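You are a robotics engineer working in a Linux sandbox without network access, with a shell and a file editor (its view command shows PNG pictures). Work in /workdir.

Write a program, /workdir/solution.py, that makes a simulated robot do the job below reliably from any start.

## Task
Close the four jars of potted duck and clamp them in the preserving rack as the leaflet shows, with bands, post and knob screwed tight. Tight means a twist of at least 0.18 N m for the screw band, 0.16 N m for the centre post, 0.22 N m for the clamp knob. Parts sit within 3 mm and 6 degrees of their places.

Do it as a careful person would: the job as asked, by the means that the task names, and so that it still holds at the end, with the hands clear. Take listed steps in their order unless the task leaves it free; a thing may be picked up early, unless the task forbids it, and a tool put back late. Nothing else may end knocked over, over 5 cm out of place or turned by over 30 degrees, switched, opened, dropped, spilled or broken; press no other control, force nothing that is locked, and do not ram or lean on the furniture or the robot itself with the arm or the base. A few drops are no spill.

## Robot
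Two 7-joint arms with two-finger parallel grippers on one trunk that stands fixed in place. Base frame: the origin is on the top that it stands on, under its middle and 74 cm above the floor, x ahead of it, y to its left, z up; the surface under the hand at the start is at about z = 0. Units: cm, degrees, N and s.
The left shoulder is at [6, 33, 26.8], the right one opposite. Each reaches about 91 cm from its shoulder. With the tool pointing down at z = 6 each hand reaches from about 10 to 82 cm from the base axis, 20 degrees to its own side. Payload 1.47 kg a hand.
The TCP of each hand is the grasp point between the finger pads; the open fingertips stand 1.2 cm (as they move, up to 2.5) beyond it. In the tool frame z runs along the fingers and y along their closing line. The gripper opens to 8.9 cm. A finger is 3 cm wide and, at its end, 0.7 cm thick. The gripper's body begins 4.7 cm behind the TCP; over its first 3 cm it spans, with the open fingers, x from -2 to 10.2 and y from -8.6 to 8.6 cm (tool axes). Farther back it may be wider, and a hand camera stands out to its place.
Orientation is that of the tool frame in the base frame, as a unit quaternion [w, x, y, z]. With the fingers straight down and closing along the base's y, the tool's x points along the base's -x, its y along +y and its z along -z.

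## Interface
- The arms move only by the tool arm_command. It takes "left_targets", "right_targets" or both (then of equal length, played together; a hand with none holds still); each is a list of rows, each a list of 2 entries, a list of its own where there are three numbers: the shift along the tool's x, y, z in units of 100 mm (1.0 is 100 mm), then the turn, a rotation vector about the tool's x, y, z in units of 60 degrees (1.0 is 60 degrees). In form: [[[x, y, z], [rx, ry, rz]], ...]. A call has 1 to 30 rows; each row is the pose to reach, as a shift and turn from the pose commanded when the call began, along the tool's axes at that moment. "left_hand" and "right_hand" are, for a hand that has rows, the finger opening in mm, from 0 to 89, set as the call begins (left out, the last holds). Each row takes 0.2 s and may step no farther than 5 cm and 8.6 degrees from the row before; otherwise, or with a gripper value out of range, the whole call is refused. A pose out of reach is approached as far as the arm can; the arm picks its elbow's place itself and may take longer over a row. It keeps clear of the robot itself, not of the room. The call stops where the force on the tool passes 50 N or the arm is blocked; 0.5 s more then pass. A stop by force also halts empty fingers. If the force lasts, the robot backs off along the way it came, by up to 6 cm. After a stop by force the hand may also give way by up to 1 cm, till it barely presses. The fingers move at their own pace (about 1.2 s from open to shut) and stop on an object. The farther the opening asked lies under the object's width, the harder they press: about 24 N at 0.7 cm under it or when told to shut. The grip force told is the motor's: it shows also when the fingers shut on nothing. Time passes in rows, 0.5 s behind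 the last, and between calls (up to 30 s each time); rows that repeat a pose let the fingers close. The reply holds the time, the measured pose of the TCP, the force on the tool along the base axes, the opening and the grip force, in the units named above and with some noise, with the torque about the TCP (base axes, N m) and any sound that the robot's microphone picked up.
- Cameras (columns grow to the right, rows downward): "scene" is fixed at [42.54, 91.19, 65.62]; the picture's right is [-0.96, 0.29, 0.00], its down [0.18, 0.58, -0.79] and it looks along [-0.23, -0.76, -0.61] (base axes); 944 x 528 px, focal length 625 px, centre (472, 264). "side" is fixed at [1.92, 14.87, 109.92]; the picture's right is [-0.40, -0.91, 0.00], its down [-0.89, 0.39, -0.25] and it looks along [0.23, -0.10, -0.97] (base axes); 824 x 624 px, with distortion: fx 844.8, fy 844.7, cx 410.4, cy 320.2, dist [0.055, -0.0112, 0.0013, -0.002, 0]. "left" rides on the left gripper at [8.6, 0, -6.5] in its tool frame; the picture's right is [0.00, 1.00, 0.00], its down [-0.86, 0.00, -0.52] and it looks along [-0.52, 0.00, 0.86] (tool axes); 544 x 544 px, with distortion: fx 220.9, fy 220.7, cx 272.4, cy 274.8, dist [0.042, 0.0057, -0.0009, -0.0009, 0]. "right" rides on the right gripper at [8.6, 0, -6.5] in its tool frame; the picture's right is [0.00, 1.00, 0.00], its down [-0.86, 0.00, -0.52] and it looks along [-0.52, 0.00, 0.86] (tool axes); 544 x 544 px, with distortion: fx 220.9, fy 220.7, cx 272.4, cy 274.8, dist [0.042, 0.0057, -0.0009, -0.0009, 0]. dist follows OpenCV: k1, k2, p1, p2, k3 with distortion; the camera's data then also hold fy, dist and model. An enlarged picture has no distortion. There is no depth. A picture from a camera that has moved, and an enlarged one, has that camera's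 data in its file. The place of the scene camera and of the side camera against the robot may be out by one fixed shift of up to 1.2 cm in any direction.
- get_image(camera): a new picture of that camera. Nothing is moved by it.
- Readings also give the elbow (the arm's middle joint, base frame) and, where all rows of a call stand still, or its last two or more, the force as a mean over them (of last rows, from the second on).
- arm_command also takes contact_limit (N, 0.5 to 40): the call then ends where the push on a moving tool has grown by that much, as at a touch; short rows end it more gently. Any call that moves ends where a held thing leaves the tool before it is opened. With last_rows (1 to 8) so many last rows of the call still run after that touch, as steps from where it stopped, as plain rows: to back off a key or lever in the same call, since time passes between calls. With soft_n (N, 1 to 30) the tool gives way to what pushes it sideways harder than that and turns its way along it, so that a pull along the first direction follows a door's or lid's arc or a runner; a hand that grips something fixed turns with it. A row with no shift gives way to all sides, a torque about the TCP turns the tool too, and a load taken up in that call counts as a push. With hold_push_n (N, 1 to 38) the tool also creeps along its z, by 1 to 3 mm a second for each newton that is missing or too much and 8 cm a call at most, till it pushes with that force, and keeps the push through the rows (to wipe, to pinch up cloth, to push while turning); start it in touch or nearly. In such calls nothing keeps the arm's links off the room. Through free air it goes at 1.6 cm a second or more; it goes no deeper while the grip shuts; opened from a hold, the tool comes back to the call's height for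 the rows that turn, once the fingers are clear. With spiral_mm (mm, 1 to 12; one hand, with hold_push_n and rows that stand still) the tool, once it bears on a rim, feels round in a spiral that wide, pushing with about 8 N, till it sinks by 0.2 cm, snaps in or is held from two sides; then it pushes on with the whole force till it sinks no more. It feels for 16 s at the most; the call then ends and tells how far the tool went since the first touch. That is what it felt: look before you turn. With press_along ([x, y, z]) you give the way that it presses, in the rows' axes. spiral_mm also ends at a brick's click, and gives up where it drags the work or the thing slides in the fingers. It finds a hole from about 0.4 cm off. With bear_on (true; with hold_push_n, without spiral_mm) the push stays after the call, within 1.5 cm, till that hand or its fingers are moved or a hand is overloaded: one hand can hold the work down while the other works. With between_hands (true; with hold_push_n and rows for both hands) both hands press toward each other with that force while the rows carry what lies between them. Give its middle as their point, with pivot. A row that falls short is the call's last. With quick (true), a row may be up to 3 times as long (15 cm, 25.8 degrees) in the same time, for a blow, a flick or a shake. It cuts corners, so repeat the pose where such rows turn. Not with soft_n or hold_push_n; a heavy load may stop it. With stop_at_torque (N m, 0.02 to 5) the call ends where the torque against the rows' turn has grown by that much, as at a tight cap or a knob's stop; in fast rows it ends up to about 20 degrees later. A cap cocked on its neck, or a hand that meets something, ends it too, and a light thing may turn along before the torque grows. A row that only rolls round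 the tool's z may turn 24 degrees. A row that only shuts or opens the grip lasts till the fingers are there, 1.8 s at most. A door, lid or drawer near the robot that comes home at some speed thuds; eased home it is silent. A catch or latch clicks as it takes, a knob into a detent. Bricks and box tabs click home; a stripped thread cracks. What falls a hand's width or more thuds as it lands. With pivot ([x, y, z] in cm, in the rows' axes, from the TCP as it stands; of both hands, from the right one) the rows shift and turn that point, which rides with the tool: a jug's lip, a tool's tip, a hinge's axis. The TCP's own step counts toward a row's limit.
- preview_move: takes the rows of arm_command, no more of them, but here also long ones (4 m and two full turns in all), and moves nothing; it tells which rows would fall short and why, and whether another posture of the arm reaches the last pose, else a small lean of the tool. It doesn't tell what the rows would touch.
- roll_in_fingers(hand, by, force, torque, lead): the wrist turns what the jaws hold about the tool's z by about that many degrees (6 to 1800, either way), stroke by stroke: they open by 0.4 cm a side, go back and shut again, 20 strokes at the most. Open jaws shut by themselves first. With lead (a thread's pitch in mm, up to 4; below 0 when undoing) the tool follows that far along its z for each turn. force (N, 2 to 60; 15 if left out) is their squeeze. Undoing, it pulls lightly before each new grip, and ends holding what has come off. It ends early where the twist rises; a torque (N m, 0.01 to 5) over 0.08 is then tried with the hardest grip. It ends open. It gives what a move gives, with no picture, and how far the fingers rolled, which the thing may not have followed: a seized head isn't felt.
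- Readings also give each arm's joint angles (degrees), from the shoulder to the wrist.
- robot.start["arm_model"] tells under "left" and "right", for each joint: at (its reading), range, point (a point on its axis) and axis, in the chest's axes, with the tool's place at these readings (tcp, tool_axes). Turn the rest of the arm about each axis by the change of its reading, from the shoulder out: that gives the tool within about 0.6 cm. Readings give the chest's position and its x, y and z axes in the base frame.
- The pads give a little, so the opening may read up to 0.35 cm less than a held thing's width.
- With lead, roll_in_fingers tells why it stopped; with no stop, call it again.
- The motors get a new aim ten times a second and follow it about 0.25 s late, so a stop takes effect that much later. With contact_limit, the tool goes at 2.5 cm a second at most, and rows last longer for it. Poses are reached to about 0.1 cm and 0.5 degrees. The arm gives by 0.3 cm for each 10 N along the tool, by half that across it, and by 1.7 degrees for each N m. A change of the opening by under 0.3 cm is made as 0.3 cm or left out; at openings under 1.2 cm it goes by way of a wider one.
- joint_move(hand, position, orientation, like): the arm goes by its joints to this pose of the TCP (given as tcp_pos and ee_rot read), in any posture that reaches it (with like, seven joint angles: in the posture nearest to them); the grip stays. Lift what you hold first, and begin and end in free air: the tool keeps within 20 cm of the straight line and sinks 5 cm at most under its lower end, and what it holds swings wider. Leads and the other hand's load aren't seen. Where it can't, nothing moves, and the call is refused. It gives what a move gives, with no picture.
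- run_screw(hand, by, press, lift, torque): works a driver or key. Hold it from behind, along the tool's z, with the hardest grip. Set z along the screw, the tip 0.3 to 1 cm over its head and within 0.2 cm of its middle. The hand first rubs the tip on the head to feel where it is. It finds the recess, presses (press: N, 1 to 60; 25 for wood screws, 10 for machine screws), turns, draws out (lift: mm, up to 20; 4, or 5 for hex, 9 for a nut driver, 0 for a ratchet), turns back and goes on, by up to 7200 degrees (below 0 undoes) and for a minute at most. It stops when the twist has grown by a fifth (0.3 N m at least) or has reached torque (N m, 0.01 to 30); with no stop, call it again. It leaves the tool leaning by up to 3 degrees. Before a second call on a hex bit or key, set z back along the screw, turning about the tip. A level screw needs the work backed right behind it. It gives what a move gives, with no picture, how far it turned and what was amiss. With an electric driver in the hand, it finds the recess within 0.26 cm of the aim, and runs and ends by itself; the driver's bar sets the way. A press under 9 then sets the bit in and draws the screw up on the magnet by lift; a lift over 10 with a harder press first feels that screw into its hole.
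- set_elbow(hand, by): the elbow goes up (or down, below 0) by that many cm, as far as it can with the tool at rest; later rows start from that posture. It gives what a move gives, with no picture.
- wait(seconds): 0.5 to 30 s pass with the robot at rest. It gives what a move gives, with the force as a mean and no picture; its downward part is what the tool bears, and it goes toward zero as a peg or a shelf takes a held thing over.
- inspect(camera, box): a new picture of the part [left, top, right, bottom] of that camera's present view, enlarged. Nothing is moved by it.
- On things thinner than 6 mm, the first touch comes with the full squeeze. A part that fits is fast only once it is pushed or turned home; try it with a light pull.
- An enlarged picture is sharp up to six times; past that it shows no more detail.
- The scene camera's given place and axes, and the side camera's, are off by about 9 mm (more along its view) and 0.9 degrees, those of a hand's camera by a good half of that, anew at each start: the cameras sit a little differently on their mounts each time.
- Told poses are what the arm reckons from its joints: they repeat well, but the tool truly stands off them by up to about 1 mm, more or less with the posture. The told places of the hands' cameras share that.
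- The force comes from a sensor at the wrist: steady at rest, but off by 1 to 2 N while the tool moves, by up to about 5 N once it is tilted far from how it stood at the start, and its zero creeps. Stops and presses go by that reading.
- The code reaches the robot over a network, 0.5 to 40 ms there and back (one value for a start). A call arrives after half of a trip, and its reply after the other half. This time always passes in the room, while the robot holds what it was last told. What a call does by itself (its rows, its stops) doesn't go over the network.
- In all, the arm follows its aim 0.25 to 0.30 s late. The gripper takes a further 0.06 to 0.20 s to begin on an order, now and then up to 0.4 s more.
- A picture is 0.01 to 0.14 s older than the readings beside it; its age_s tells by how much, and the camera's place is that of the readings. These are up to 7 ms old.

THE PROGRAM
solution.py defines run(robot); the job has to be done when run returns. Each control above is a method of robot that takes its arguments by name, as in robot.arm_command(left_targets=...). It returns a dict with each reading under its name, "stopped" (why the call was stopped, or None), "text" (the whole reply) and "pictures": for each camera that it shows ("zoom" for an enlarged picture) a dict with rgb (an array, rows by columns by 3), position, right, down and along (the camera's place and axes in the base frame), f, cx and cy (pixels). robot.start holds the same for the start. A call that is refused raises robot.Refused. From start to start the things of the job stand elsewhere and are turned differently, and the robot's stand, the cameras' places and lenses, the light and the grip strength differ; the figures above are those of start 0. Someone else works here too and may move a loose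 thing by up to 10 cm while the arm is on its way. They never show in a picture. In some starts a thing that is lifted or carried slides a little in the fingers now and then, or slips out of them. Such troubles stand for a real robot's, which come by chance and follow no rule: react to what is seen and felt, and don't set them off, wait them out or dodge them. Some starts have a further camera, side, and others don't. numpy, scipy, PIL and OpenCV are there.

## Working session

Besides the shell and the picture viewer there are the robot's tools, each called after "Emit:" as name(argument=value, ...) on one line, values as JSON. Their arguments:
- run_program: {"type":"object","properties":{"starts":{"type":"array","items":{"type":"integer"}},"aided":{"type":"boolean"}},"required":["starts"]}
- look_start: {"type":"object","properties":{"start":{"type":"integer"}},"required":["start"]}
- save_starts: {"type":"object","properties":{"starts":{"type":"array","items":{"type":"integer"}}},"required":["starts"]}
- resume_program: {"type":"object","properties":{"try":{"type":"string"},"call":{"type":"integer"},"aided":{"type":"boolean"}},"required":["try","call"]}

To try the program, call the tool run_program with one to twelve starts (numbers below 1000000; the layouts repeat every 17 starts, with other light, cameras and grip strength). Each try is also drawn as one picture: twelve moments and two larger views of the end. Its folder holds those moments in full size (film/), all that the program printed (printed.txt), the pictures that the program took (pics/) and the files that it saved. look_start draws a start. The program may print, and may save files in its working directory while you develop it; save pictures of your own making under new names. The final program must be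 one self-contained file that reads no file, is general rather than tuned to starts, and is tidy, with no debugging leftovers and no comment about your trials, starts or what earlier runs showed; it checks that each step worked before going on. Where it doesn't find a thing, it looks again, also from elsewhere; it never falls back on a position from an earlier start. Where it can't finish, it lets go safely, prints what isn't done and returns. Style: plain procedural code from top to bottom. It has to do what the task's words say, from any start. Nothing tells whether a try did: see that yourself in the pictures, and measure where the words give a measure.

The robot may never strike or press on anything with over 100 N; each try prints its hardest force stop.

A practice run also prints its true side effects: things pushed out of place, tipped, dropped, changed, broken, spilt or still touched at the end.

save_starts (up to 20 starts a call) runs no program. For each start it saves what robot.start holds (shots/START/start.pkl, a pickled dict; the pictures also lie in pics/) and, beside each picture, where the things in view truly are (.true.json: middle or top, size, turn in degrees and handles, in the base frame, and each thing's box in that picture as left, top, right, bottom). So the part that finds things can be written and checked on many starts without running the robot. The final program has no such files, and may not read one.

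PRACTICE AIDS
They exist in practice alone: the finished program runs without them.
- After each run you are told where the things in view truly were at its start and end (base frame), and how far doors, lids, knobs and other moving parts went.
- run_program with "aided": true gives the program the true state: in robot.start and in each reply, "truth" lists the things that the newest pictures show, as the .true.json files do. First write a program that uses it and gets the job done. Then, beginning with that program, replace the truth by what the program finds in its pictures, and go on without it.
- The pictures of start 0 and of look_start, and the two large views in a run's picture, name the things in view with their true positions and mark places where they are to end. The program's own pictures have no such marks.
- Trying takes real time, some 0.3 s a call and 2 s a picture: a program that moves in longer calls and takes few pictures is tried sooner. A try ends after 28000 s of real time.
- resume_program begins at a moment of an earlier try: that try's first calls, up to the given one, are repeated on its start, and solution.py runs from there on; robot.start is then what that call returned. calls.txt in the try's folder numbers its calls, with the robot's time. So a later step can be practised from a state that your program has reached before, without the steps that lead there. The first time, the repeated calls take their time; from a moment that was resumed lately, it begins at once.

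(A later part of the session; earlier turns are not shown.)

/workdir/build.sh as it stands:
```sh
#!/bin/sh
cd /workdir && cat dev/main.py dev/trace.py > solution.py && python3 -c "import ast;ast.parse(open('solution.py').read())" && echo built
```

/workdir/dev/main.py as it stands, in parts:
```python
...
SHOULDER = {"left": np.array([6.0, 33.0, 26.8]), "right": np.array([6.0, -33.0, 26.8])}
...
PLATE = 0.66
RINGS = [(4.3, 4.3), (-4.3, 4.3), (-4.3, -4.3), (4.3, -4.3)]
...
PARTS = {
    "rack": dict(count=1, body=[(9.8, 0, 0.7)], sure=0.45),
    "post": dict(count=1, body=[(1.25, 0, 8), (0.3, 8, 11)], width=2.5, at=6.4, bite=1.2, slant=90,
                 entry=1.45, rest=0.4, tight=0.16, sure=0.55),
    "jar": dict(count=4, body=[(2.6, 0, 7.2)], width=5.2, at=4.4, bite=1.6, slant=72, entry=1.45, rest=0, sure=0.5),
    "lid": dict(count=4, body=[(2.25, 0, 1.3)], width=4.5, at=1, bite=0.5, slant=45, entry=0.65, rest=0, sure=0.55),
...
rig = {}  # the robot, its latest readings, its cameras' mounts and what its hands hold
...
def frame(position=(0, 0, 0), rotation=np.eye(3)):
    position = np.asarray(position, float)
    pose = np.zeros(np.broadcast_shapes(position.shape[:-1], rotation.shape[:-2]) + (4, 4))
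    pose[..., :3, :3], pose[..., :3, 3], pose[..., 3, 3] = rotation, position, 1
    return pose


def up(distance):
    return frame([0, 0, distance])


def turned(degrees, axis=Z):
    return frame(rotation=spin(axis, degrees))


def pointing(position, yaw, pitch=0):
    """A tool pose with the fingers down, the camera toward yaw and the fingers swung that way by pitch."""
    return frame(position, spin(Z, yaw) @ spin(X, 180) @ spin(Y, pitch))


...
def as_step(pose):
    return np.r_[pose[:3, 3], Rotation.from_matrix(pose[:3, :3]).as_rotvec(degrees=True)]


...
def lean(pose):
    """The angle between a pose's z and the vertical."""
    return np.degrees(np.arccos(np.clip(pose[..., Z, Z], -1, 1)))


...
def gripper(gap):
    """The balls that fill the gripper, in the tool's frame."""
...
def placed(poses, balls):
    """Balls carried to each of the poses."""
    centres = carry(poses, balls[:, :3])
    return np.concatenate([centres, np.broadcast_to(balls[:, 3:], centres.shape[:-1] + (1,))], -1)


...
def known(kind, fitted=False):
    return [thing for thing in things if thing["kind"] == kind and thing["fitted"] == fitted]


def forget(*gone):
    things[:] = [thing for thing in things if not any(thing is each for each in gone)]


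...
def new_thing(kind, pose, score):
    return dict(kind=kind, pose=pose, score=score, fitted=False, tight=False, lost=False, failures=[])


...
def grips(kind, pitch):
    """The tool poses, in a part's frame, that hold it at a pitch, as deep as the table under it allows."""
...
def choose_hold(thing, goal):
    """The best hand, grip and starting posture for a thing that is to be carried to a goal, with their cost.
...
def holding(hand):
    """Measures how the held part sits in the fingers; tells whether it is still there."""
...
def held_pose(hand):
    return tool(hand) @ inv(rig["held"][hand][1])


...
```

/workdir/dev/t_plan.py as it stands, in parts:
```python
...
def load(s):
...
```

```bash
cd /workdir && cat > dev/t_near.py <<'E'
import sys; sys.path.insert(0,'dev')
from t_plan import *
kind=sys.argv[1]; b='left' if kind=='jar' else 'right'
rack=load(2)
post=known('post')[0]; post['pose']=rack['pose']@up(PLATE); post['fitted']=True
t=known(kind)[0]; forget(*known(kind)[1:])
goal=rack['pose']@frame([*RINGS[3],PLATE+(6.56 if kind=='lid' else 0)])
if kind=='lid': forget(*known('jar'))
for r in (10,11.5):
    for a in ((-50,0,50) if kind=='jar' else (10,60,100)):
        t['pose']=frame([*(SHOULDER[b][:2]+r*np.array([np.cos(np.radians(a)),np.sin(np.radians(a))])),0])
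        c,p=choose_hold(t,goal)
        if p:
            balls=placed(t['pose']@p[1],gripper(PARTS[kind]['width']+1.6)); d=norm(balls[:,:2]-SHOULDER[b][:2],axis=1)-balls[:,3]
            print(kind,r,a,p[0],'c%.0f p%.0f'%(c,180-lean(p[1])),'clear %.1f'%d.min(),flush=True)
        else: print(kind,r,a,'NONE',flush=True)
E
(OMP_NUM_THREADS=1 python dev/t_near.py jar & OMP_NUM_THREADS=1 python dev/t_near.py lid; wait)
cat > dev/t_sq.py <<'E'
import sys; sys.path.insert(0,'dev')
import main; from main import *
grip=grips('cross',0)[1]; T=pointing([30,10,22],40); thing=new_thing('cross',frame(),1)
true=T@inv(grip)@turned(-7.5)
main.tool=lambda h:T; main.gripping=lambda *a:True; main.close_view=lambda *a:None
def fit(view,kind,guess,play):
    c=true@turned(np.arange(0,360,90)); return c[np.argmax(c[:,:3,X]@guess[:3,X])],0.7
main.fit=fit; rig['held']={'left':(thing,grip)}
for _ in range(3): holding('left'); print(as_step(inv(true)@held_pose('left')).round(2))
E
python dev/t_sq.py
```

```text
jar 10 -50 left c9 p45 clear 9.2
lid 10 10 right c14 p30 clear 9.1
jar 10 0 left c9 p45 clear 9.5
lid 10 60 right c14 p30 clear 9.4
jar 10 50 left c9 p45 clear 9.2
lid 10 100 right c14 p30 clear 9.1
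jar 11.5 -50 left c8 p45 clear 10.6
lid 11.5 10 right c12 p30 clear 10.5
jar 11.5 0 left c8 p45 clear 9.9
lid 11.5 60 right c12 p30 clear 10.8
jar 11.5 50 left c8 p45 clear 10.6
lid 11.5 100 right c13 p30 clear 10.2
[-0. -0.  0.  0.  0. -0.]
[-0. -0.  0.  0.  0. -0.]
[-0. -0.  0.  0.  0. -0.]
```

```bash
cd /workdir && cp dev/main.py dev/main_032.py && ./build.sh && rm -f runs/0[0-2]*/fit*.jpg; df -h /workdir | tail -1
```

```text
built
/dev/vda        252G   11G   71G  14% /
```

Emit:
run_program(starts=[137,138,139,140,141,142,143,144,145,146,147,148])

```text
start 137: the program ran to its end; ended at 1805 s after 866 calls; force stops 0; side effects: none; picture: runs/032_start137/film.png
truly, at the start (base frame, cm): preserving rack middle [35.6, 20.1, 1.0], turned -85.0 degrees; potted duck jar middle [30.6, 62.7, 4.1], turned 48.0 degrees; glass lid middle [17.2, -4.4, 0.7], turned -97.0 degrees; potted duck jar middle [23.4, 53.3, 4.5], turned -132.0 degrees; glass lid middle [31.6, -17.4, 1.6], turned -113.0 degrees; potted duck jar middle [22.2, 39.2, 4.5], turned -40.0 degrees; glass lid middle [14.0, 2.8, 0.7], turned -146.0 degrees; potted duck jar middle [30.7, 50.5, 4.5], turned 176.0 degrees; glass lid middle [6.6, -18.8, 0.7], turned 147.0 degrees; hold-down cross middle [44.3, -1.3, 1.8], turned -90.0 degrees; screw band middle [39.8, -24.0, 1.8], turned -152.0 degrees; screw band middle [33.7, -4.1, 2.0], turned 90.0 degrees; screw band middle [40.0, -13.8, 2.0], turned -93.0 degrees; screw band middle [50.3, -24.1, 1.6], turned 163.0 degrees; centre post middle [40.4, 55.7, 6.4], turned 82.0 degrees; clamp knob middle [48.0, -14.5, 2.0], turned 117.0 degrees
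truly, at the end (base frame, cm): preserving rack middle [35.6, 20.2, 1.0], turned -86.0 degrees; potted duck jar middle [39.7, 24.8, 4.2], turned 99.0 degrees; glass lid middle [31.1, 24.2, 7.9], turned 29.0 degrees; potted duck jar middle [31.7, 15.7, 4.2], turned 128.0 degrees; glass lid middle [39.7, 24.8, 7.9], turned 16.0 degrees; potted duck jar middle [40.3, 16.3, 4.2], turned 161.0 degrees; glass lid middle [31.7, 15.7, 7.9], turned 68.0 degrees; potted duck jar middle [31.1, 24.3, 4.2], turned -16.0 degrees; hold-down cross middle [35.7, 20.2, 9.7], turned -87.0 degrees; screw band middle [40.2, 16.3, 7.7], turned -88.0 degrees; screw band middle [31.1, 24.3, 7.7], turned -147.0 degrees; screw band middle [39.7, 24.8, 7.7], turned 73.0 degrees; screw band middle [31.7, 15.7, 7.7], turned -92.0 degrees; centre post middle [35.6, 20.2, 6.2], turned 88.0 degrees; clamp knob middle [35.6, 20.2, 11.6], turned 151.0 degrees; green napkin middle [33.9, -98.9, 1.5], its own corners [[36.9, -93.8, 0.1], [43.3, -100.0, 0.1], [34.3, -111.4, 0.1], [23.1, -91.9, 0.1]], 35% lying open
----------------------------------------------------------------------------------------------------------------------------------------------------------------------------------------------------------------------------------------------------------------------------------------------------------------------------------------------------------------------------------------------------------------------------------------------------------------------------------------------------------------------------------------------------------------------------------------------------------------------------------------------------------------------------------------------------------------------------------------------------------------------------------------------------------------------------------------------------------------------------------------------------------------------------------------------------------------------------------------------------------------------------------------------------------------------------------------------------------------------------------------------------------------------------------------------------------------------------------------------------------------------------------------------------------------------------------------------------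-----------------------------------------------------------------------------------------------------------------------------------------------------------------------------------------------------------------------------------------------------------------------------------------------------------------------------------------------------------------------------------------------------------------------------------------------------------------------------------------------------------------------------------------------------------------------------------------------------------------------------------------------------------------------------------------------------------------------------------------------------------------------------------------------------------------------------------------------------------------------------------------------------------------------------------------------------------------------------------------------------------------------------------------------------------------------------------------------------------------------------------------------------------------------------------------------------------------------------------------------

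start 138: the program ran to its end; ended at 1660 s after 790 calls; force stops 0; side effects: none; picture: runs/032_start138/film.png
truly, at the start (base frame, cm): preserving rack middle [34.3, 7.8, 1.0], turned -87.0 degrees; potted duck jar middle [23.1, 42.7, 4.5], turned -66.0 degrees; glass lid middle [13.5, -15.7, 0.7], turned -153.0 degrees; potted duck jar middle [37.1, 23.6, 4.5], turned -157.0 degrees; glass lid middle [26.2, -18.8, 1.6], turned -90.0 degrees; potted duck jar middle [41.2, 36.5, 4.5], turned -40.0 degrees; glass lid middle [31.4, -33.7, 1.6], turned 26.0 degrees; potted duck jar middle [20.6, 34.4, 4.2], turned -153.0 degrees; glass lid middle [17.3, -23.6, 0.7], turned 2.0 degrees; hold-down cross middle [43.8, -16.0, 1.8], turned -90.0 degrees; screw band middle [32.0, -8.7, 2.0], turned -71.0 degrees; screw band middle [33.2, -18.8, 2.0], turned 90.0 degrees; screw band middle [42.3, -28.8, 2.0], turned 37.0 degrees; screw band middle [40.9, -37.4, 2.0], turned -71.0 degrees; centre post middle [38.5, 44.0, 6.4], turned 93.0 degrees; clamp knob middle [49.8, -34.5, 2.0], turned -101.0 degrees
truly, at the end (base frame, cm): preserving rack middle [34.3, 7.8, 1.0], turned -87.0 degrees; potted duck jar middle [30.3, 3.4, 4.2], turned 43.0 degrees; glass lid middle [30.3, 3.4, 7.9], turned -73.0 degrees; potted duck jar middle [38.5, 12.3, 4.2], turned 41.0 degrees; glass lid middle [38.5, 12.3, 7.9], turned -145.0 degrees; potted duck jar middle [29.9, 11.9, 4.2], turned 72.0 degrees; glass lid middle [30.0, 11.9, 7.9], turned -178.0 degrees; potted duck jar middle [38.8, 3.7, 4.2], turned 73.0 degrees; glass lid middle [38.8, 3.8, 7.9], turned -178.0 degrees; hold-down cross middle [34.4, 7.8, 9.7], turned -88.0 degrees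; screw band middle [30.3, 3.4, 7.7], turned 34.0 degrees; screw band middle [38.8, 3.7, 7.7], turned -122.0 degrees; screw band middle [38.5, 12.3, 7.7], turned 25.0 degrees; screw band middle [29.9, 11.9, 7.7], turned 141.0 degrees; centre post middle [34.3, 7.8, 6.2], turned -155.0 degrees; clamp knob middle [34.3, 7.8, 11.6], turned -2.0 degrees
--------------------------------------------------------------------------------------------------------------------------------------------------------------------------------------------------------------------------------------------------------------------------------------------------------------------------------------------------------------------------------------------------------------------------------------------------------------------------------------------------------------------------------------------------------------------------------------------------------------------------------------------------------------------------------------------------------------------------------------------------------------------------------------------------------------------------------------------------------------------------------------------------------------------------------------------------------------------------------------------------------------------------------------------------------------------------------------------------------------------------------------------------------------------------------------------------------------------------------------------------------------------------------------------------------------------------------------------------------------------------------------------------------------------------------------------------------------------------------------------------------------------------------------------------------------------------------------------------------------------------------------------------------------------------------------------------------------------------------------------------------------------------------------------------------------------------------------------------------------------------------------------------------------------------------------------------------------------------------------------------------------------------------------------------------------------------------------------------------------------------------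-------------------------------------------------------------------------------------------------------------------------------------------------------------------------------------------------------------------------------------------------------------------------------------------------------------------------------------------------------------------------------------------------------------------------------------------------------------------

start 139: the program ran to its end; ended at 1674 s after 791 calls; force stops 0; side effects: none; picture: runs/032_start139/film.png
truly, at the start (base frame, cm): preserving rack middle [39.5, 10.3, 1.0], turned -90.0 degrees; potted duck jar middle [23.8, 40.3, 4.5], turned -37.0 degrees; glass lid middle [26.2, -6.0, 1.6], turned -90.0 degrees; potted duck jar middle [34.3, 36.3, 4.5], turned -134.0 degrees; glass lid middle [15.6, -4.7, 0.7], turned 48.0 degrees; potted duck jar middle [45.6, 36.2, 4.1], turned 70.0 degrees; glass lid middle [23.2, -21.9, 1.6], turned 93.0 degrees; potted duck jar middle [41.7, 26.9, 4.5], turned -32.0 degrees; glass lid middle [8.9, -14.1, 0.7], turned -125.0 degrees; hold-down cross middle [43.8, -11.0, 1.8], turned -90.0 degrees; screw band middle [33.2, -6.0, 2.0], turned 90.0 degrees; screw band middle [30.6, -32.2, 2.0], turned 55.0 degrees; screw band middle [33.2, -21.6, 2.0], turned 90.0 degrees; screw band middle [40.9, -30.7, 2.0], turned 34.0 degrees; centre post middle [37.5, 46.8, 6.4], turned 97.0 degrees; clamp knob middle [52.0, -30.1, 1.1], turned 62.0 degrees
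truly, at the end (base frame, cm): preserving rack middle [39.5, 10.3, 1.0], turned -91.0 degrees; potted duck jar middle [43.8, 6.0, 4.2], turned 176.0 degrees; glass lid middle [44.0, 14.6, 7.9], turned -131.0 degrees; potted duck jar middle [35.2, 14.7, 4.2], turned 156.0 degrees; glass lid middle [35.2, 14.7, 7.9], turned 86.0 degrees; potted duck jar middle [43.9, 14.6, 4.2], turned 25.0 degrees; glass lid middle [35.2, 6.2, 7.9], turned 106.0 degrees; potted duck jar middle [35.2, 6.2, 4.2], turned 162.0 degrees; glass lid middle [43.7, 6.1, 7.9], turned 89.0 degrees; hold-down cross middle [39.6, 10.3, 9.7], turned -1.0 degrees; screw band middle [35.2, 6.2, 7.7], turned 14.0 degrees; screw band middle [43.8, 6.0, 7.7], turned -69.0 degrees; screw band middle [35.2, 14.7, 7.7], turned 75.0 degrees; screw band middle [43.9, 14.6, 7.7], turned 106.0 degrees; centre post middle [39.5, 10.3, 6.2], turned 112.0 degrees; clamp knob middle [39.5, 10.3, 11.6], turned 29.0 degrees
-------------------------------------------------------------------------------------------------------------------------------------------------------------------------------------------------------------------------------------------------------------------------------------------------------------------------------------------------------------------------------------------------------------------------------------------------------------------------------------------------------------------------------------------------------------------------------------------------------------------------------------------------------------------------------------------------------------------------------------------------------------------------------------------------------------------------------------------------------------------------------------------------------------------------------------------------------------------------------------------------------------------------------------------------------------------------------------------------------------------------------------------------------------------------------------------------------------------------------------------------------------------------------------------------------------------------------------------------------------------------------------------------------------------------------------------------------------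--------------------------------------------------------------------------------------------------------------------------------------------------------------------------------------------------------------------------------------------------------------------------------------------------------------------------------------------------------------------------------------------------------------------------------------------------------------------------------------------------------------------------------------------------------------------------------------------------------------------------------------------------------------------------------------------------------------------------------------------------------------------------------------------------------------------------------------------------------------------------------------------------------------------------------------------------------------------------------------------------------------------------------------------------------------------------------------------------------------------------------------

start 140: the program ran to its end; ended at 1657 s after 809 calls; force stops 0; side effects: none; picture: runs/032_start140/film.png
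truly, at the start (base frame, cm): preserving rack middle [35.2, 15.9, 1.0], turned -97.0 degrees; potted duck jar middle [32.0, 43.9, 4.5], turned -101.0 degrees; glass lid middle [26.2, -1.0, 1.6], turned -90.0 degrees; potted duck jar middle [32.8, 58.4, 4.1], turned -108.0 degrees; glass lid middle [24.1, -11.6, 1.6], turned -137.0 degrees; potted duck jar middle [29.7, 34.9, 4.5], turned 2.0 degrees; glass lid middle [18.7, -0.7, 0.7], turned 10.0 degrees; potted duck jar middle [41.4, 32.0, 4.5], turned -128.0 degrees; glass lid middle [14.9, -21.4, 0.7], turned -144.0 degrees; hold-down cross middle [43.8, -6.0, 1.8], turned -90.0 degrees; screw band middle [48.8, -24.2, 2.0], turned 58.0 degrees; screw band middle [33.2, -8.8, 2.0], turned 90.0 degrees; screw band middle [33.2, -16.6, 2.0], turned 90.0 degrees; screw band middle [31.3, -28.8, 1.8], turned -154.0 degrees; centre post middle [39.8, 53.0, 6.4], turned 90.0 degrees; clamp knob middle [43.9, -16.5, 2.0], turned 153.0 degrees
truly, at the end (base frame, cm): preserving rack middle [35.2, 15.8, 1.0], turned -97.0 degrees; potted duck jar middle [30.5, 12.0, 4.2], turned -60.0 degrees; glass lid middle [30.4, 12.0, 7.9], turned -18.0 degrees; potted duck jar middle [31.4, 20.7, 4.2], turned 24.0 degrees; glass lid middle [40.0, 19.6, 7.9], turned 67.0 degrees; potted duck jar middle [38.9, 11.0, 4.2], turned -122.0 degrees; glass lid middle [31.3, 20.7, 7.9], turned 66.0 degrees; potted duck jar middle [40.0, 19.6, 4.2], turned -119.0 degrees; glass lid middle [38.9, 11.0, 7.9], turned 47.0 degrees; hold-down cross middle [35.3, 15.8, 9.7], turned -7.0 degrees; screw band middle [40.0, 19.6, 7.7], turned -131.0 degrees; screw band middle [30.5, 12.0, 7.7], turned 126.0 degrees; screw band middle [31.4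, 20.7, 7.7], turned 66.0 degrees; screw band middle [38.9, 11.0, 7.7], turned -103.0 degrees; centre post middle [35.2, 15.8, 6.2], turned 64.0 degrees; clamp knob middle [35.2, 15.8, 11.6], turned -15.0 degrees
---------------------------------------------------------------------------------------------------------------------------------------------------------------------------------------------------------------------------------------------------------------------------------------------------------------------------------------------------------------------------------------------------------------------------------------------------------------------------------------------------------------------------------------------------------------------------------------------------------------------------------------------------------------------------------------------------------------------------------------------------------------------------------------------------------------------------------------------------------------------------------------------------------------------------------------------------------------------------------------------------------------------------------------------------------------------------------------------------------------------------------------------------------------------------------------------------------------------------------------------------------------------------------------------------------------------------------------------------------------------------------------------------------------------------------------------------------------------------------------------------------------------------------------------------------------------------------------------------------------------------------------------------------------------------------------------------------------------------------------------------------------------------------------------------------------------------------------------------------------------------------------------------------------------------------------------------------------------------------------------------------------------------------------------------------------------------------------------------------------------------------------------------------------------------------------------------------------------------------------------------------------------------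------------------------------------------------------------------------------------------------------------------------------------------------------------------------------------------------------------------------------------------------------------------------------------------------------------------------

start 141: the program ran to its end; ended at 1686 s after 819 calls; force stops 0; side effects: none; picture: runs/032_start141/film.png
truly, at the start (base frame, cm): preserving rack middle [36.5, 22.2, 1.0], turned -83.0 degrees; potted duck jar middle [39.5, 51.0, 4.5], turned -167.0 degrees; glass lid middle [16.7, -5.5, 0.7], turned -43.0 degrees; potted duck jar middle [28.4, 46.6, 4.5], turned 160.0 degrees; glass lid middle [26.3, -12.1, 1.6], turned -171.0 degrees; potted duck jar middle [28.7, 60.0, 4.5], turned -179.0 degrees; glass lid middle [6.4, -13.7, 0.7], turned 103.0 degrees; potted duck jar middle [37.5, 40.5, 4.5], turned -130.0 degrees; glass lid middle [10.8, 5.1, 0.7], turned 127.0 degrees; hold-down cross middle [43.8, -1.0, 1.8], turned -90.0 degrees; screw band middle [32.6, 5.9, 2.0], turned -95.0 degrees; screw band middle [51.8, -12.4, 1.7], turned 67.0 degrees; screw band middle [33.2, -11.6, 2.0], turned 90.0 degrees; screw band middle [46.4, -22.7, 2.0], turned -103.0 degrees; centre post middle [39.8, 58.0, 6.4], turned 90.0 degrees; clamp knob middle [35.9, -20.2, 2.0], turned 154.0 degrees
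truly, at the end (base frame, cm): preserving rack middle [36.4, 22.2, 1.0], turned -83.0 degrees; potted duck jar middle [32.6, 17.5, 4.2], turned 8.0 degrees; glass lid middle [31.7, 26.0, 7.9], turned 71.0 degrees; potted duck jar middle [41.2, 18.4, 4.2], turned -99.0 degrees; glass lid middle [40.3, 27.1, 7.9], turned -29.0 degrees; potted duck jar middle [31.7, 26.0, 4.2], turned -111.0 degrees; glass lid middle [41.1, 18.4, 7.9], turned -141.0 degrees; potted duck jar middle [40.2, 27.0, 4.2], turned -107.0 degrees; hold-down cross middle [36.4, 22.2, 9.7], turned 6.0 degrees; screw band middle [41.2, 18.4, 7.7], turned -104.0 degrees; screw band middle [32.6, 17.5, 7.7], turned -35.0 degrees; screw band middle [40.2, 27.0, 7.7], turned -158.0 degrees; screw band middle [31.7, 26.0, 7.7], turned 110.0 degrees; centre post middle [36.4, 22.2, 6.2], turned -4.0 degrees; clamp knob middle [36.4, 22.2, 11.6], turned 166.0 degrees; green napkin middle [33.9, -98.9, 1.5], its own corners [[36.9, -93.8, 0.1], [43.3, -100.0, 0.1], [34.3, -111.4, 0.1], [23.1, -91.9, 0.1]], 35% lying open
------------------------------------------------------------------------------------------------------------------------------------------------------------------------------------------------------------------------------------------------------------------------------------------------------------------------------------------------------------------------------------------------------------------------------------------------------------------------------------------------------------------------------------------------------------------------------------------------------------------------------------------------------------------------------------------------------------------------------------------------------------------------------------------------------------------------------------------------------------------------------------------------------------------------------------------------------------------------------------------------------------------------------------------------------------------------------------------------------------------------------------------------------------------------------------------------------------------------------------------------------------------------------------------------------------------------------------------------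---------------------------------------------------------------------------------------------------------------------------------------------------------------------------------------------------------------------------------------------------------------------------------------------------------------------------------------------------------------------------------------------------------------------------------------------------------------------------------------------------------------------------------------------------------------------------------------------------------------------------------------------------------------------------------------------------------------------------------------------------------------------------------------------------------------------------------------------------------------------------------------------------------------------------------------------------------------------------------------------------------------------------------------------------------------------------------------------------------------------------------------------------------------------------------------------------------------------------------------------------

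start 142: the program ran to its end; ended at 1703 s after 808 calls; force stops 0; side effects: none; picture: runs/032_start142/film.png
truly, at the start (base frame, cm): preserving rack middle [33.8, 10.2, 1.0], turned -85.0 degrees; potted duck jar middle [26.0, 48.7, 4.5], turned 31.0 degrees; glass lid middle [21.9, -5.8, 1.2], turned -82.0 degrees; potted duck jar middle [25.1, 30.3, 4.5], turned 94.0 degrees; glass lid middle [25.8, -22.8, 1.6], turned -155.0 degrees; potted duck jar middle [46.5, 28.0, 4.2], turned -165.0 degrees; glass lid middle [8.3, -16.9, 0.7], turned 79.0 degrees; potted duck jar middle [34.4, 27.8, 4.5], turned 142.0 degrees; glass lid middle [15.9, -24.8, 0.7], turned -35.0 degrees; hold-down cross middle [43.8, -11.0, 1.8], turned -90.0 degrees; screw band middle [33.2, -6.0, 2.0], turned 90.0 degrees; screw band middle [33.2, -13.8, 2.0], turned 90.0 degrees; screw band middle [48.6, -33.4, 1.7], turned -5.0 degrees; screw band middle [33.2, -29.4, 2.0], turned 90.0 degrees; centre post middle [39.8, 48.0, 6.4], turned 90.0 degrees; clamp knob middle [40.5, -29.1, 2.0], turned 118.0 degrees
truly, at the end (base frame, cm): preserving rack middle [33.7, 10.2, 1.0], turned -86.0 degrees; potted duck jar middle [29.8, 5.6, 4.2], turned 142.0 degrees; glass lid middle [29.1, 14.2, 7.9], turned -62.0 degrees; potted duck jar middle [38.3, 6.3, 4.2], turned -5.0 degrees; glass lid middle [37.7, 14.9, 7.9], turned 63.0 degrees; potted duck jar middle [37.7, 14.9, 4.2], turned 130.0 degrees; glass lid middle [29.9, 5.6, 7.9], turned -19.0 degrees; potted duck jar middle [29.1, 14.2, 4.2], turned -166.0 degrees; glass lid middle [38.4, 6.3, 7.9], turned -120.0 degrees; hold-down cross middle [33.8, 10.2, 9.7], turned 5.0 degrees; screw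 band middle [29.1, 14.2, 7.7], turned -119.0 degrees; screw band middle [29.8, 5.6, 7.7], turned -58.0 degrees; screw band middle [38.3, 6.3, 7.7], turned 14.0 degrees; screw band middle [37.7, 14.9, 7.7], turned 168.0 degrees; centre post middle [33.7, 10.2, 6.2], turned 39.0 degrees; clamp knob middle [33.7, 10.2, 11.6], turned 87.0 degrees
--------------------------------------------------------------------------------------------------------------------------------------------------------------------------------------------------------------------------------------------------------------------------------------------------------------------------------------------------------------------------------------------------------------------------------------------------------------------------------------------------------------------------------------------------------------------------------------------------------------------------------------------------------------------------------------------------------------------------------------------------------------------------------------------------------------------------------------------------------------------------------------------------------------------------------------------------------------------------------------------------------------------------------------------------------------------------------------------------------------------------------------------------------------------------------------------------------------------------------------------------------------------------------------------------------------------------------------------------------------------------------------------------------------------------------------------------------------------------------------------------------------------------------------------------------------------------------------------------------------------------------------------------------------------------------------------------------------------------------------------------------------------------------------------------------------------------------------------------------------------------------------------------------------------------------------------------------------------------------------------------------------------------------------------------------------------------------------------------------------------------------------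-------------------------------------------------------------------------------------------------------------------------------------------------------------------------------------------------------------------------------------------------------------------------------------------------------------------------------------------------------------------------------------------------------------------------------------------------------------

start 143: the program ran to its end; ended at 1593 s after 780 calls; force stops 0; side effects: none; picture: runs/032_start143/film.png
truly, at the start (base frame, cm): preserving rack middle [40.2, 23.6, 1.0], turned -178.0 degrees; potted duck jar middle [29.0, 63.1, 4.2], turned 62.0 degrees; glass lid middle [25.8, -4.0, 1.6], turned 39.0 degrees; potted duck jar middle [28.7, 49.3, 4.5], turned 16.0 degrees; glass lid middle [8.4, -16.3, 0.7], turned -138.0 degrees; potted duck jar middle [38.8, 51.0, 4.5], turned -70.0 degrees; glass lid middle [11.4, 0.8, 0.7], turned 14.0 degrees; potted duck jar middle [36.2, 40.6, 4.5], turned 58.0 degrees; glass lid middle [25.9, -15.5, 1.6], turned 129.0 degrees; hold-down cross middle [43.8, -1.0, 1.8], turned -90.0 degrees; screw band middle [33.2, 4.0, 2.0], turned 90.0 degrees; screw band middle [33.2, -3.8, 2.0], turned 90.0 degrees; screw band middle [33.2, -11.6, 2.0], turned 90.0 degrees; screw band middle [50.0, -20.5, 2.0], turned 90.0 degrees; centre post middle [39.8, 58.0, 6.4], turned 90.0 degrees; clamp knob middle [42.1, -12.0, 2.0], turned 134.0 degrees
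truly, at the end (base frame, cm): preserving rack middle [40.3, 23.7, 1.0], turned -178.0 degrees; potted duck jar middle [36.2, 19.3, 4.2], turned -127.0 degrees; glass lid middle [44.3, 28.2, 7.9], turned 58.0 degrees; potted duck jar middle [44.7, 19.6, 4.2], turned -38.0 degrees; potted duck jar middle [35.8, 27.9, 4.2], turned 39.0 degrees; glass lid middle [36.2, 19.3, 7.9], turned 124.0 degrees; potted duck jar middle [44.3, 28.1, 4.2], turned 47.0 degrees; glass lid middle [35.9, 27.9, 7.9], turned -3.0 degrees; hold-down cross middle [40.3, 23.8, 9.7], turned 2.0 degrees; screw band middle [44.7, 19.6, 7.7], turned -121.0 degrees; screw band middle [36.2, 19.3, 7.7], turned 86.0 degrees; screw band middle [44.3, 28.1, 7.7], turned 30.0 degrees; screw band middle [35.8, 27.9, 7.7], turned 179.0 degrees; centre post middle [40.3, 23.7, 6.2], turned 21.0 degrees; clamp knob middle [40.3, 23.7, 11.6], turned 95.0 degrees; green napkin middle [33.9, -98.9, 1.5], its own corners [[36.9, -93.8, 0.1], [43.3, -100.0, 0.1], [34.3, -111.4, 0.1], [23.1, -91.9, 0.1]], 35% lying open
------------------------------------------------------------------------------------------------------------------------------------------------------------------------------------------------------------------------------------------------------------------------------------------------------------------------------------------------------------------------------------------------------------------------------------------------------------------------------------------------------------------------------------------------------------------------------------------------------------------------------------------------------------------------------------------------------------------------------------------------------------------------------------------------------------------------------------------------------------------------------------------------------------------------------------------------------------------------------------------------------------------------------------------------------------------------------------------------------------------------------------------------------------------------------------------------------------------------------------------------------------------------------------------------------------------------------------------------------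---------------------------------------------------------------------------------------------------------------------------------------------------------------------------------------------------------------------------------------------------------------------------------------------------------------------------------------------------------------------------------------------------------------------------------------------------------------------------------------------------------------------------------------------------------------------------------------------------------------------------------------------------------------------------------------------------------------------------------------------------------------------------------------------------------------------------------------------------------------------------------------------------------------------------------------------------------------------------------------------------------------------------------------------------------------------------------------------------------------------------------------------------------------------------------------------------------------------------------------------

start 144: the program ran to its end; ended at 1705 s after 818 calls; force stops 0; side effects: none; picture: runs/032_start144/film.png
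truly, at the start (base frame, cm): preserving rack middle [33.6, 10.7, 1.0], turned -91.0 degrees; potted duck jar middle [24.8, 39.5, 4.5], turned -159.0 degrees; glass lid middle [26.2, -6.0, 1.6], turned -90.0 degrees; potted duck jar middle [26.6, 27.9, 4.5], turned 97.0 degrees; glass lid middle [23.3, -13.1, 1.6], turned 147.0 degrees; potted duck jar middle [42.9, 40.6, 4.5], turned -64.0 degrees; glass lid middle [11.9, -15.2, 0.7], turned -120.0 degrees; potted duck jar middle [40.7, 28.1, 4.5], turned -8.0 degrees; glass lid middle [13.9, -4.8, 0.7], turned 172.0 degrees; hold-down cross middle [43.8, -11.0, 1.8], turned -90.0 degrees; screw band middle [33.2, -6.0, 2.0], turned 90.0 degrees; screw band middle [33.2, -13.8, 2.0], turned 90.0 degrees; screw band middle [33.2, -21.6, 2.0], turned 90.0 degrees; screw band middle [33.2, -29.4, 2.0], turned 90.0 degrees; centre post middle [39.8, 48.0, 6.4], turned 90.0 degrees; clamp knob middle [39.5, -31.7, 2.0], turned 177.0 degrees
truly, at the end (base frame, cm): preserving rack middle [33.7, 10.6, 1.0], turned -92.0 degrees; potted duck jar middle [37.9, 6.2, 4.2], turned 68.0 degrees; glass lid middle [38.2, 14.8, 7.9], turned -178.0 degrees; potted duck jar middle [38.2, 14.8, 4.2], turned -127.0 degrees; glass lid middle [29.6, 15.1, 7.9], turned 135.0 degrees; potted duck jar middle [29.3, 6.5, 4.2], turned 130.0 degrees; glass lid middle [37.8, 6.2, 7.9], turned 77.0 degrees; potted duck jar middle [29.6, 15.1, 4.2], turned -80.0 degrees; glass lid middle [29.3, 6.5, 7.9], turned 80.0 degrees; hold-down cross middle [33.7, 10.6, 9.7], turned -3.0 degrees; screw band middle [29.3, 6.5, 7.7], turned -50.0 degrees; screw band middle [37.9, 6.2, 7.7], turned -108.0 degrees; screw band middle [29.6, 15.1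, 7.7], turned -77.0 degrees; screw band middle [38.2, 14.8, 7.7], turned -153.0 degrees; centre post middle [33.7, 10.6, 6.2], turned 90.0 degrees; clamp knob middle [33.7, 10.6, 11.6], turned 102.0 degrees
--------------------------------------------------------------------------------------------------------------------------------------------------------------------------------------------------------------------------------------------------------------------------------------------------------------------------------------------------------------------------------------------------------------------------------------------------------------------------------------------------------------------------------------------------------------------------------------------------------------------------------------------------------------------------------------------------------------------------------------------------------------------------------------------------------------------------------------------------------------------------------------------------------------------------------------------------------------------------------------------------------------------------------------------------------------------------------------------------------------------------------------------------------------------------------------------------------------------------------------------------------------------------------------------------------------------------------------------------------------------------------------------------------------------------------------------------------------------------------------------------------------------------------------------------------------------------------------------------------------------------------------------------------------------------------------------------------------------------------------------------------------------------------------------------------------------------------------------------------------------------------------------------------------------------------------------------------------------------------------------------------------------------------------------------------------------------------------------------------------------------------------------------------------------------------------------------------------------------------------------------------------------------------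-------------------------------------------------------------------------------------------------------------------------------------------------------------------------------------------------------------------------------------------------------------------------------------------------------------------

start 145: the program ran to its end; ended at 1629 s after 788 calls; force stops 0; side effects: none; picture: runs/032_start145/film.png
truly, at the start (base frame, cm): preserving rack middle [36.7, 6.4, 1.0], turned -92.0 degrees; potted duck jar middle [21.2, 35.4, 4.2], turned 10.0 degrees; glass lid middle [22.3, -20.1, 1.4], turned 108.0 degrees; potted duck jar middle [31.6, 32.6, 4.5], turned 5.0 degrees; glass lid middle [15.3, -9.7, 0.7], turned -18.0 degrees; potted duck jar middle [42.4, 34.4, 4.5], turned -32.0 degrees; glass lid middle [26.2, -26.6, 1.6], turned -90.0 degrees; potted duck jar middle [43.7, 25.6, 4.5], turned -117.0 degrees; glass lid middle [22.1, -35.2, 1.3], turned 171.0 degrees; hold-down cross middle [43.8, -16.0, 1.8], turned -90.0 degrees; screw band middle [33.2, -11.0, 2.0], turned 90.0 degrees; screw band middle [33.2, -18.8, 2.0], turned 90.0 degrees; screw band middle [33.2, -26.6, 2.0], turned 90.0 degrees; screw band middle [33.2, -34.4, 2.0], turned 90.0 degrees; centre post middle [39.8, 43.0, 6.4], turned 90.0 degrees; clamp knob middle [43.3, -35.5, 2.0], turned 161.0 degrees
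truly, at the end (base frame, cm): preserving rack middle [36.7, 6.6, 1.0], turned -93.0 degrees; potted duck jar middle [40.8, 2.2, 4.2], turned -135.0 degrees; glass lid middle [32.1, 2.5, 7.9], turned -29.0 degrees; potted duck jar middle [32.2, 2.6, 4.2], turned -71.0 degrees; glass lid middle [41.3, 10.7, 7.9], turned -154.0 degrees; potted duck jar middle [32.6, 11.1, 4.2], turned -109.0 degrees; glass lid middle [32.6, 11.1, 7.9], turned 129.0 degrees; potted duck jar middle [41.2, 10.7, 4.2], turned -147.0 degrees; glass lid middle [40.7, 2.2, 7.9], turned 19.0 degrees; hold-down cross middle [36.7, 6.6, 9.7], turned -3.0 degrees; screw band middle [32.6, 11.1, 7.7], turned 69.0 degrees; screw band middle [32.2, 2.6, 7.7], turned -78.0 degrees; screw band middle [41.2, 10.7, 7.7], turned -140.0 degrees; screw band middle [40.8, 2.2, 7.7], turned -63.0 degrees; centre post middle [36.7, 6.6, 6.2], turned -151.0 degrees; clamp knob middle [36.7, 6.6, 11.6], turned -41.0 degrees
--------------------------------------------------------------------------------------------------------------------------------------------------------------------------------------------------------------------------------------------------------------------------------------------------------------------------------------------------------------------------------------------------------------------------------------------------------------------------------------------------------------------------------------------------------------------------------------------------------------------------------------------------------------------------------------------------------------------------------------------------------------------------------------------------------------------------------------------------------------------------------------------------------------------------------------------------------------------------------------------------------------------------------------------------------------------------------------------------------------------------------------------------------------------------------------------------------------------------------------------------------------------------------------------------------------------------------------------------------------------------------------------------------------------------------------------------------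-------------------------------------------------------------------------------------------------------------------------------------------------------------------------------------------------------------------------------------------------------------------------------------------------------------------------------------------------------------------------------------------------------------------------------------------------------------------------------------------------------------------------------------------------------------------------------------------------------------------------------------------------------------------------------------------------------------------------------------------------------------------------------------------------------------------------------------------------------------------------------------------------------------------------------------------------------------------------------------------------------------------------------------------------------------------------------------------------------------------------------------------

start 146: the program ran to its end; ended at 1675 s after 811 calls; force stops 0; side effects: none; picture: runs/032_start146/film.png
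truly, at the start (base frame, cm): preserving rack middle [35.4, 12.8, 1.0], turned 82.0 degrees; potted duck jar middle [25.2, 39.8, 4.5], turned 163.0 degrees; glass lid middle [26.2, -6.0, 1.6], turned -90.0 degrees; potted duck jar middle [24.8, 30.6, 4.5], turned -111.0 degrees; glass lid middle [15.2, -9.8, 0.7], turned 62.0 degrees; potted duck jar middle [38.4, 41.3, 4.5], turned -69.0 degrees; glass lid middle [18.2, -18.2, 0.7], turned 42.0 degrees; potted duck jar middle [46.3, 33.3, 4.1], turned 16.0 degrees; glass lid middle [17.0, -28.7, 0.7], turned -179.0 degrees; hold-down cross middle [43.8, -11.0, 1.8], turned -90.0 degrees; screw band middle [33.2, -6.0, 2.0], turned 90.0 degrees; screw band middle [42.8, -23.9, 2.0], turned -159.0 degrees; screw band middle [34.1, -23.5, 2.0], turned -61.0 degrees; screw band middle [36.3, -32.7, 2.0], turned -154.0 degrees; centre post middle [39.3, 48.3, 6.4], turned 91.0 degrees; clamp knob middle [52.2, -27.9, 1.1], turned 76.0 degrees
truly, at the end (base frame, cm): preserving rack middle [35.3, 12.9, 1.0], turned 82.0 degrees; potted duck jar middle [38.9, 7.9, 4.2], turned 174.0 degrees; glass lid middle [40.1, 16.5, 7.9], turned -172.0 degrees; potted duck jar middle [30.3, 9.2, 4.2], turned 94.0 degrees; glass lid middle [31.6, 17.7, 7.9], turned -155.0 degrees; potted duck jar middle [40.1, 16.5, 4.2], turned -76.0 degrees; glass lid middle [30.4, 9.1, 7.9], turned -113.0 degrees; potted duck jar middle [31.6, 17.8, 4.2], turned -21.0 degrees; glass lid middle [38.9, 7.9, 7.9], turned 101.0 degrees; hold-down cross middle [35.3, 12.8, 9.7], turned 172.0 degrees; screw band middle [38.9, 7.9, 7.7], turned -74.0 degrees; screw band middle [40.1, 16.5, 7.7], turned 143.0 degrees; screw band middle [31.6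, 17.8, 7.7], turned -13.0 degrees; screw band middle [30.3, 9.2, 7.7], turned 165.0 degrees; centre post middle [35.3, 12.9, 6.2], turned -63.0 degrees; clamp knob middle [35.3, 12.9, 11.6], turned -77.0 degrees
---------------------------------------------------------------------------------------------------------------------------------------------------------------------------------------------------------------------------------------------------------------------------------------------------------------------------------------------------------------------------------------------------------------------------------------------------------------------------------------------------------------------------------------------------------------------------------------------------------------------------------------------------------------------------------------------------------------------------------------------------------------------------------------------------------------------------------------------------------------------------------------------------------------------------------------------------------------------------------------------------------------------------------------------------------------------------------------------------------------------------------------------------------------------------------------------------------------------------------------------------------------------------------------------------------------------------------------------------------------------------------------------------------------------------------------------------------------------------------------------------------------------------------------------------------------------------------------------------------------------------------------------------------------------------------------------------------------------------------------------------------------------------------------------------------------------------------------------------------------------------------------------------------------------------------------------------------------------------------------------------------------------------------------------------------------------------------------------------------------------------------------------------------------------------------------------------------------------------------------------------------------------------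------------------------------------------------------------------------------------------------------------------------------------------------------------------------------------------------------------------------------------------------------------------------------------------------------------------------

start 147: the program ran to its end; ended at 1684 s after 834 calls; force stops 0; side effects: none; picture: runs/032_start147/film.png
truly, at the start (base frame, cm): preserving rack middle [33.4, 10.7, 1.0], turned -96.0 degrees; potted duck jar middle [24.0, 47.8, 4.5], turned 78.0 degrees; glass lid middle [26.1, -8.5, 1.6], turned 174.0 degrees; potted duck jar middle [46.8, 38.5, 4.1], turned -179.0 degrees; glass lid middle [17.1, -19.5, 0.7], turned 30.0 degrees; potted duck jar middle [32.6, 50.5, 4.5], turned 150.0 degrees; glass lid middle [24.9, -28.7, 1.6], turned 180.0 degrees; potted duck jar middle [21.1, 35.5, 4.2], turned -170.0 degrees; glass lid middle [11.7, -6.7, 0.7], turned 96.0 degrees; hold-down cross middle [51.3, -25.4, 1.8], turned 167.0 degrees; screw band middle [33.2, -6.0, 2.0], turned 90.0 degrees; screw band middle [33.2, -13.8, 2.0], turned 90.0 degrees; screw band middle [33.2, -21.6, 2.0], turned 90.0 degrees; screw band middle [37.6, -32.5, 2.0], turned 149.0 degrees; centre post middle [40.6, 47.0, 6.4], turned 85.0 degrees; clamp knob middle [39.1, -25.0, 2.0], turned 0.0 degrees
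truly, at the end (base frame, cm): preserving rack middle [33.4, 10.7, 1.0], turned -96.0 degrees; potted duck jar middle [28.5, 6.8, 4.2], turned -14.0 degrees; glass lid middle [38.2, 14.5, 7.9], turned -70.0 degrees; potted duck jar middle [29.6, 15.5, 4.2], turned 179.0 degrees; glass lid middle [37.2, 6.0, 7.9], turned 12.0 degrees; potted duck jar middle [38.2, 14.5, 4.2], turned -48.0 degrees; glass lid middle [29.6, 15.6, 7.9], turned 31.0 degrees; potted duck jar middle [37.1, 6.0, 4.2], turned 49.0 degrees; glass lid middle [28.6, 6.8, 7.9], turned 139.0 degrees; hold-down cross middle [33.4, 10.7, 9.7], turned -96.0 degrees; screw band middle [37.1, 6.0, 7.7], turned -53.0 degrees; screw band middle [28.5, 6.8, 7.7], turned -156.0 degrees; screw band middle [29.6, 15.5, 7.7], turned 144.0 degrees; screw band middle [38.2, 14.5, 7.7], turned 127.0 degrees; centre post middle [33.4, 10.7, 6.2], turned 72.0 degrees; clamp knob middle [33.4, 10.7, 11.6], turned -143.0 degrees
---------------------------------------------------------------------------------------------------------------------------------------------------------------------------------------------------------------------------------------------------------------------------------------------------------------------------------------------------------------------------------------------------------------------------------------------------------------------------------------------------------------------------------------------------------------------------------------------------------------------------------------------------------------------------------------------------------------------------------------------------------------------------------------------------------------------------------------------------------------------------------------------------------------------------------------------------------------------------------------------------------------------------------------------------------------------------------------------------------------------------------------------------------------------------------------------------------------------------------------------------------------------------------------------------------------------------------------------------------------------------------------------------------------------------------------------------------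------------------------------------------------------------------------------------------------------------------------------------------------------------------------------------------------------------------------------------------------------------------------------------------------------------------------------------------------------------------------------------------------------------------------------------------------------------------------------------------------------------------------------------------------------------------------------------------------------------------------------------------------------------------------------------------------------------------------------------------------------------------------------------------------------------------------------------------------------------------------------------------------------------------------------------------------------------------------------------------------------------------------------------------------------------------------------------------------------------------------------------------

start 148: the program ran to its end; ended at 1736 s after 830 calls; force stops 0; side effects: none; picture: runs/032_start148/film.png
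truly, at the start (base frame, cm): preserving rack middle [31.0, 36.0, 1.0], turned -89.0 degrees; potted duck jar middle [38.9, 66.3, 4.5], turned -150.0 degrees; glass lid middle [21.2, 19.0, 1.6], turned -90.0 degrees; potted duck jar middle [25.3, 74.7, 4.5], turned -65.0 degrees; glass lid middle [20.1, 4.9, 1.6], turned 37.0 degrees; potted duck jar middle [41.9, 75.1, 4.1], turned -42.0 degrees; glass lid middle [1.1, 18.1, 0.7], turned 156.0 degrees; potted duck jar middle [22.2, 52.7, 4.5], turned 160.0 degrees; glass lid middle [10.8, 3.6, 0.7], turned 2.0 degrees; hold-down cross middle [38.8, 14.0, 1.8], turned -90.0 degrees; screw band middle [28.2, 19.0, 2.0], turned 90.0 degrees; screw band middle [28.2, 11.2, 2.0], turned 90.0 degrees; screw band middle [28.2, 3.4, 2.0], turned 90.0 degrees; screw band middle [29.7, -4.3, 2.0], turned 35.0 degrees; centre post middle [34.8, 73.0, 6.4], turned 90.0 degrees; clamp knob middle [46.8, -7.6, 1.1], turned -14.0 degrees
truly, at the end (base frame, cm): preserving rack middle [30.9, 36.0, 1.0], turned -90.0 degrees; potted duck jar middle [26.6, 40.3, 4.2], turned -119.0 degrees; glass lid middle [26.6, 40.4, 7.9], turned -150.0 degrees; potted duck jar middle [35.1, 40.3, 4.2], turned -76.0 degrees; glass lid middle [35.1, 40.3, 7.9], turned 11.0 degrees; potted duck jar middle [35.3, 31.8, 4.2], turned -88.0 degrees; glass lid middle [35.4, 31.8, 7.9], turned -157.0 degrees; potted duck jar middle [26.6, 31.7, 4.2], turned -15.0 degrees; glass lid middle [26.6, 31.7, 7.9], turned -53.0 degrees; hold-down cross middle [31.0, 36.1, 9.7], turned -90.0 degrees; screw band middle [26.6, 31.7, 7.7], turned -60.0 degrees; screw band middle [35.3, 31.8, 7.7], turned 43.0 degrees; screw band middle [26.6, 40.3, 7.7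], turned -49.0 degrees; screw band middle [35.1, 40.3, 7.7], turned -130.0 degrees; centre post middle [30.9, 36.0, 6.2], turned 170.0 degrees; clamp knob middle [30.9, 36.0, 11.6], turned 4.0 degrees
--------------------------------------------------------------------------------------------------------------------------------------------------------------------------------------------------------------------------------------------------------------------------------------------------------------------------------------------------------------------------------------------------------------------------------------------------------------------------------------------------------------------------------------------------------------------------------------------------------------------------------------------------------------------------------------------------------------------------------------------------------------------------------------------------------------------------------------------------------------------------------------------------------------------------------------------------------------------------------------------------------------------------------------------------------------------------------------------------------------------------------------------------------------------------------------------------------------------------------------------------------------------------------------------------------------------------------------------------------------------------------------------------------------------------------------------------------------------------------------------------------------------------------------------------------------------------------------------------------------------------------------------------------------------------------------------------------------------------------------------------------------------------------------------------------------------------------------------------------------------------------------------------------------------------------------------------------------------------------------------------------------------------------------------------------------------------------------------------------------------------------------------------------------------------------------------------------------------------------------------------------------------------------------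-------------------------------------------------------------------------------------------------------------------------------------------------------------------------------------------------------------------------------------------------------------------------------------------------------------
```

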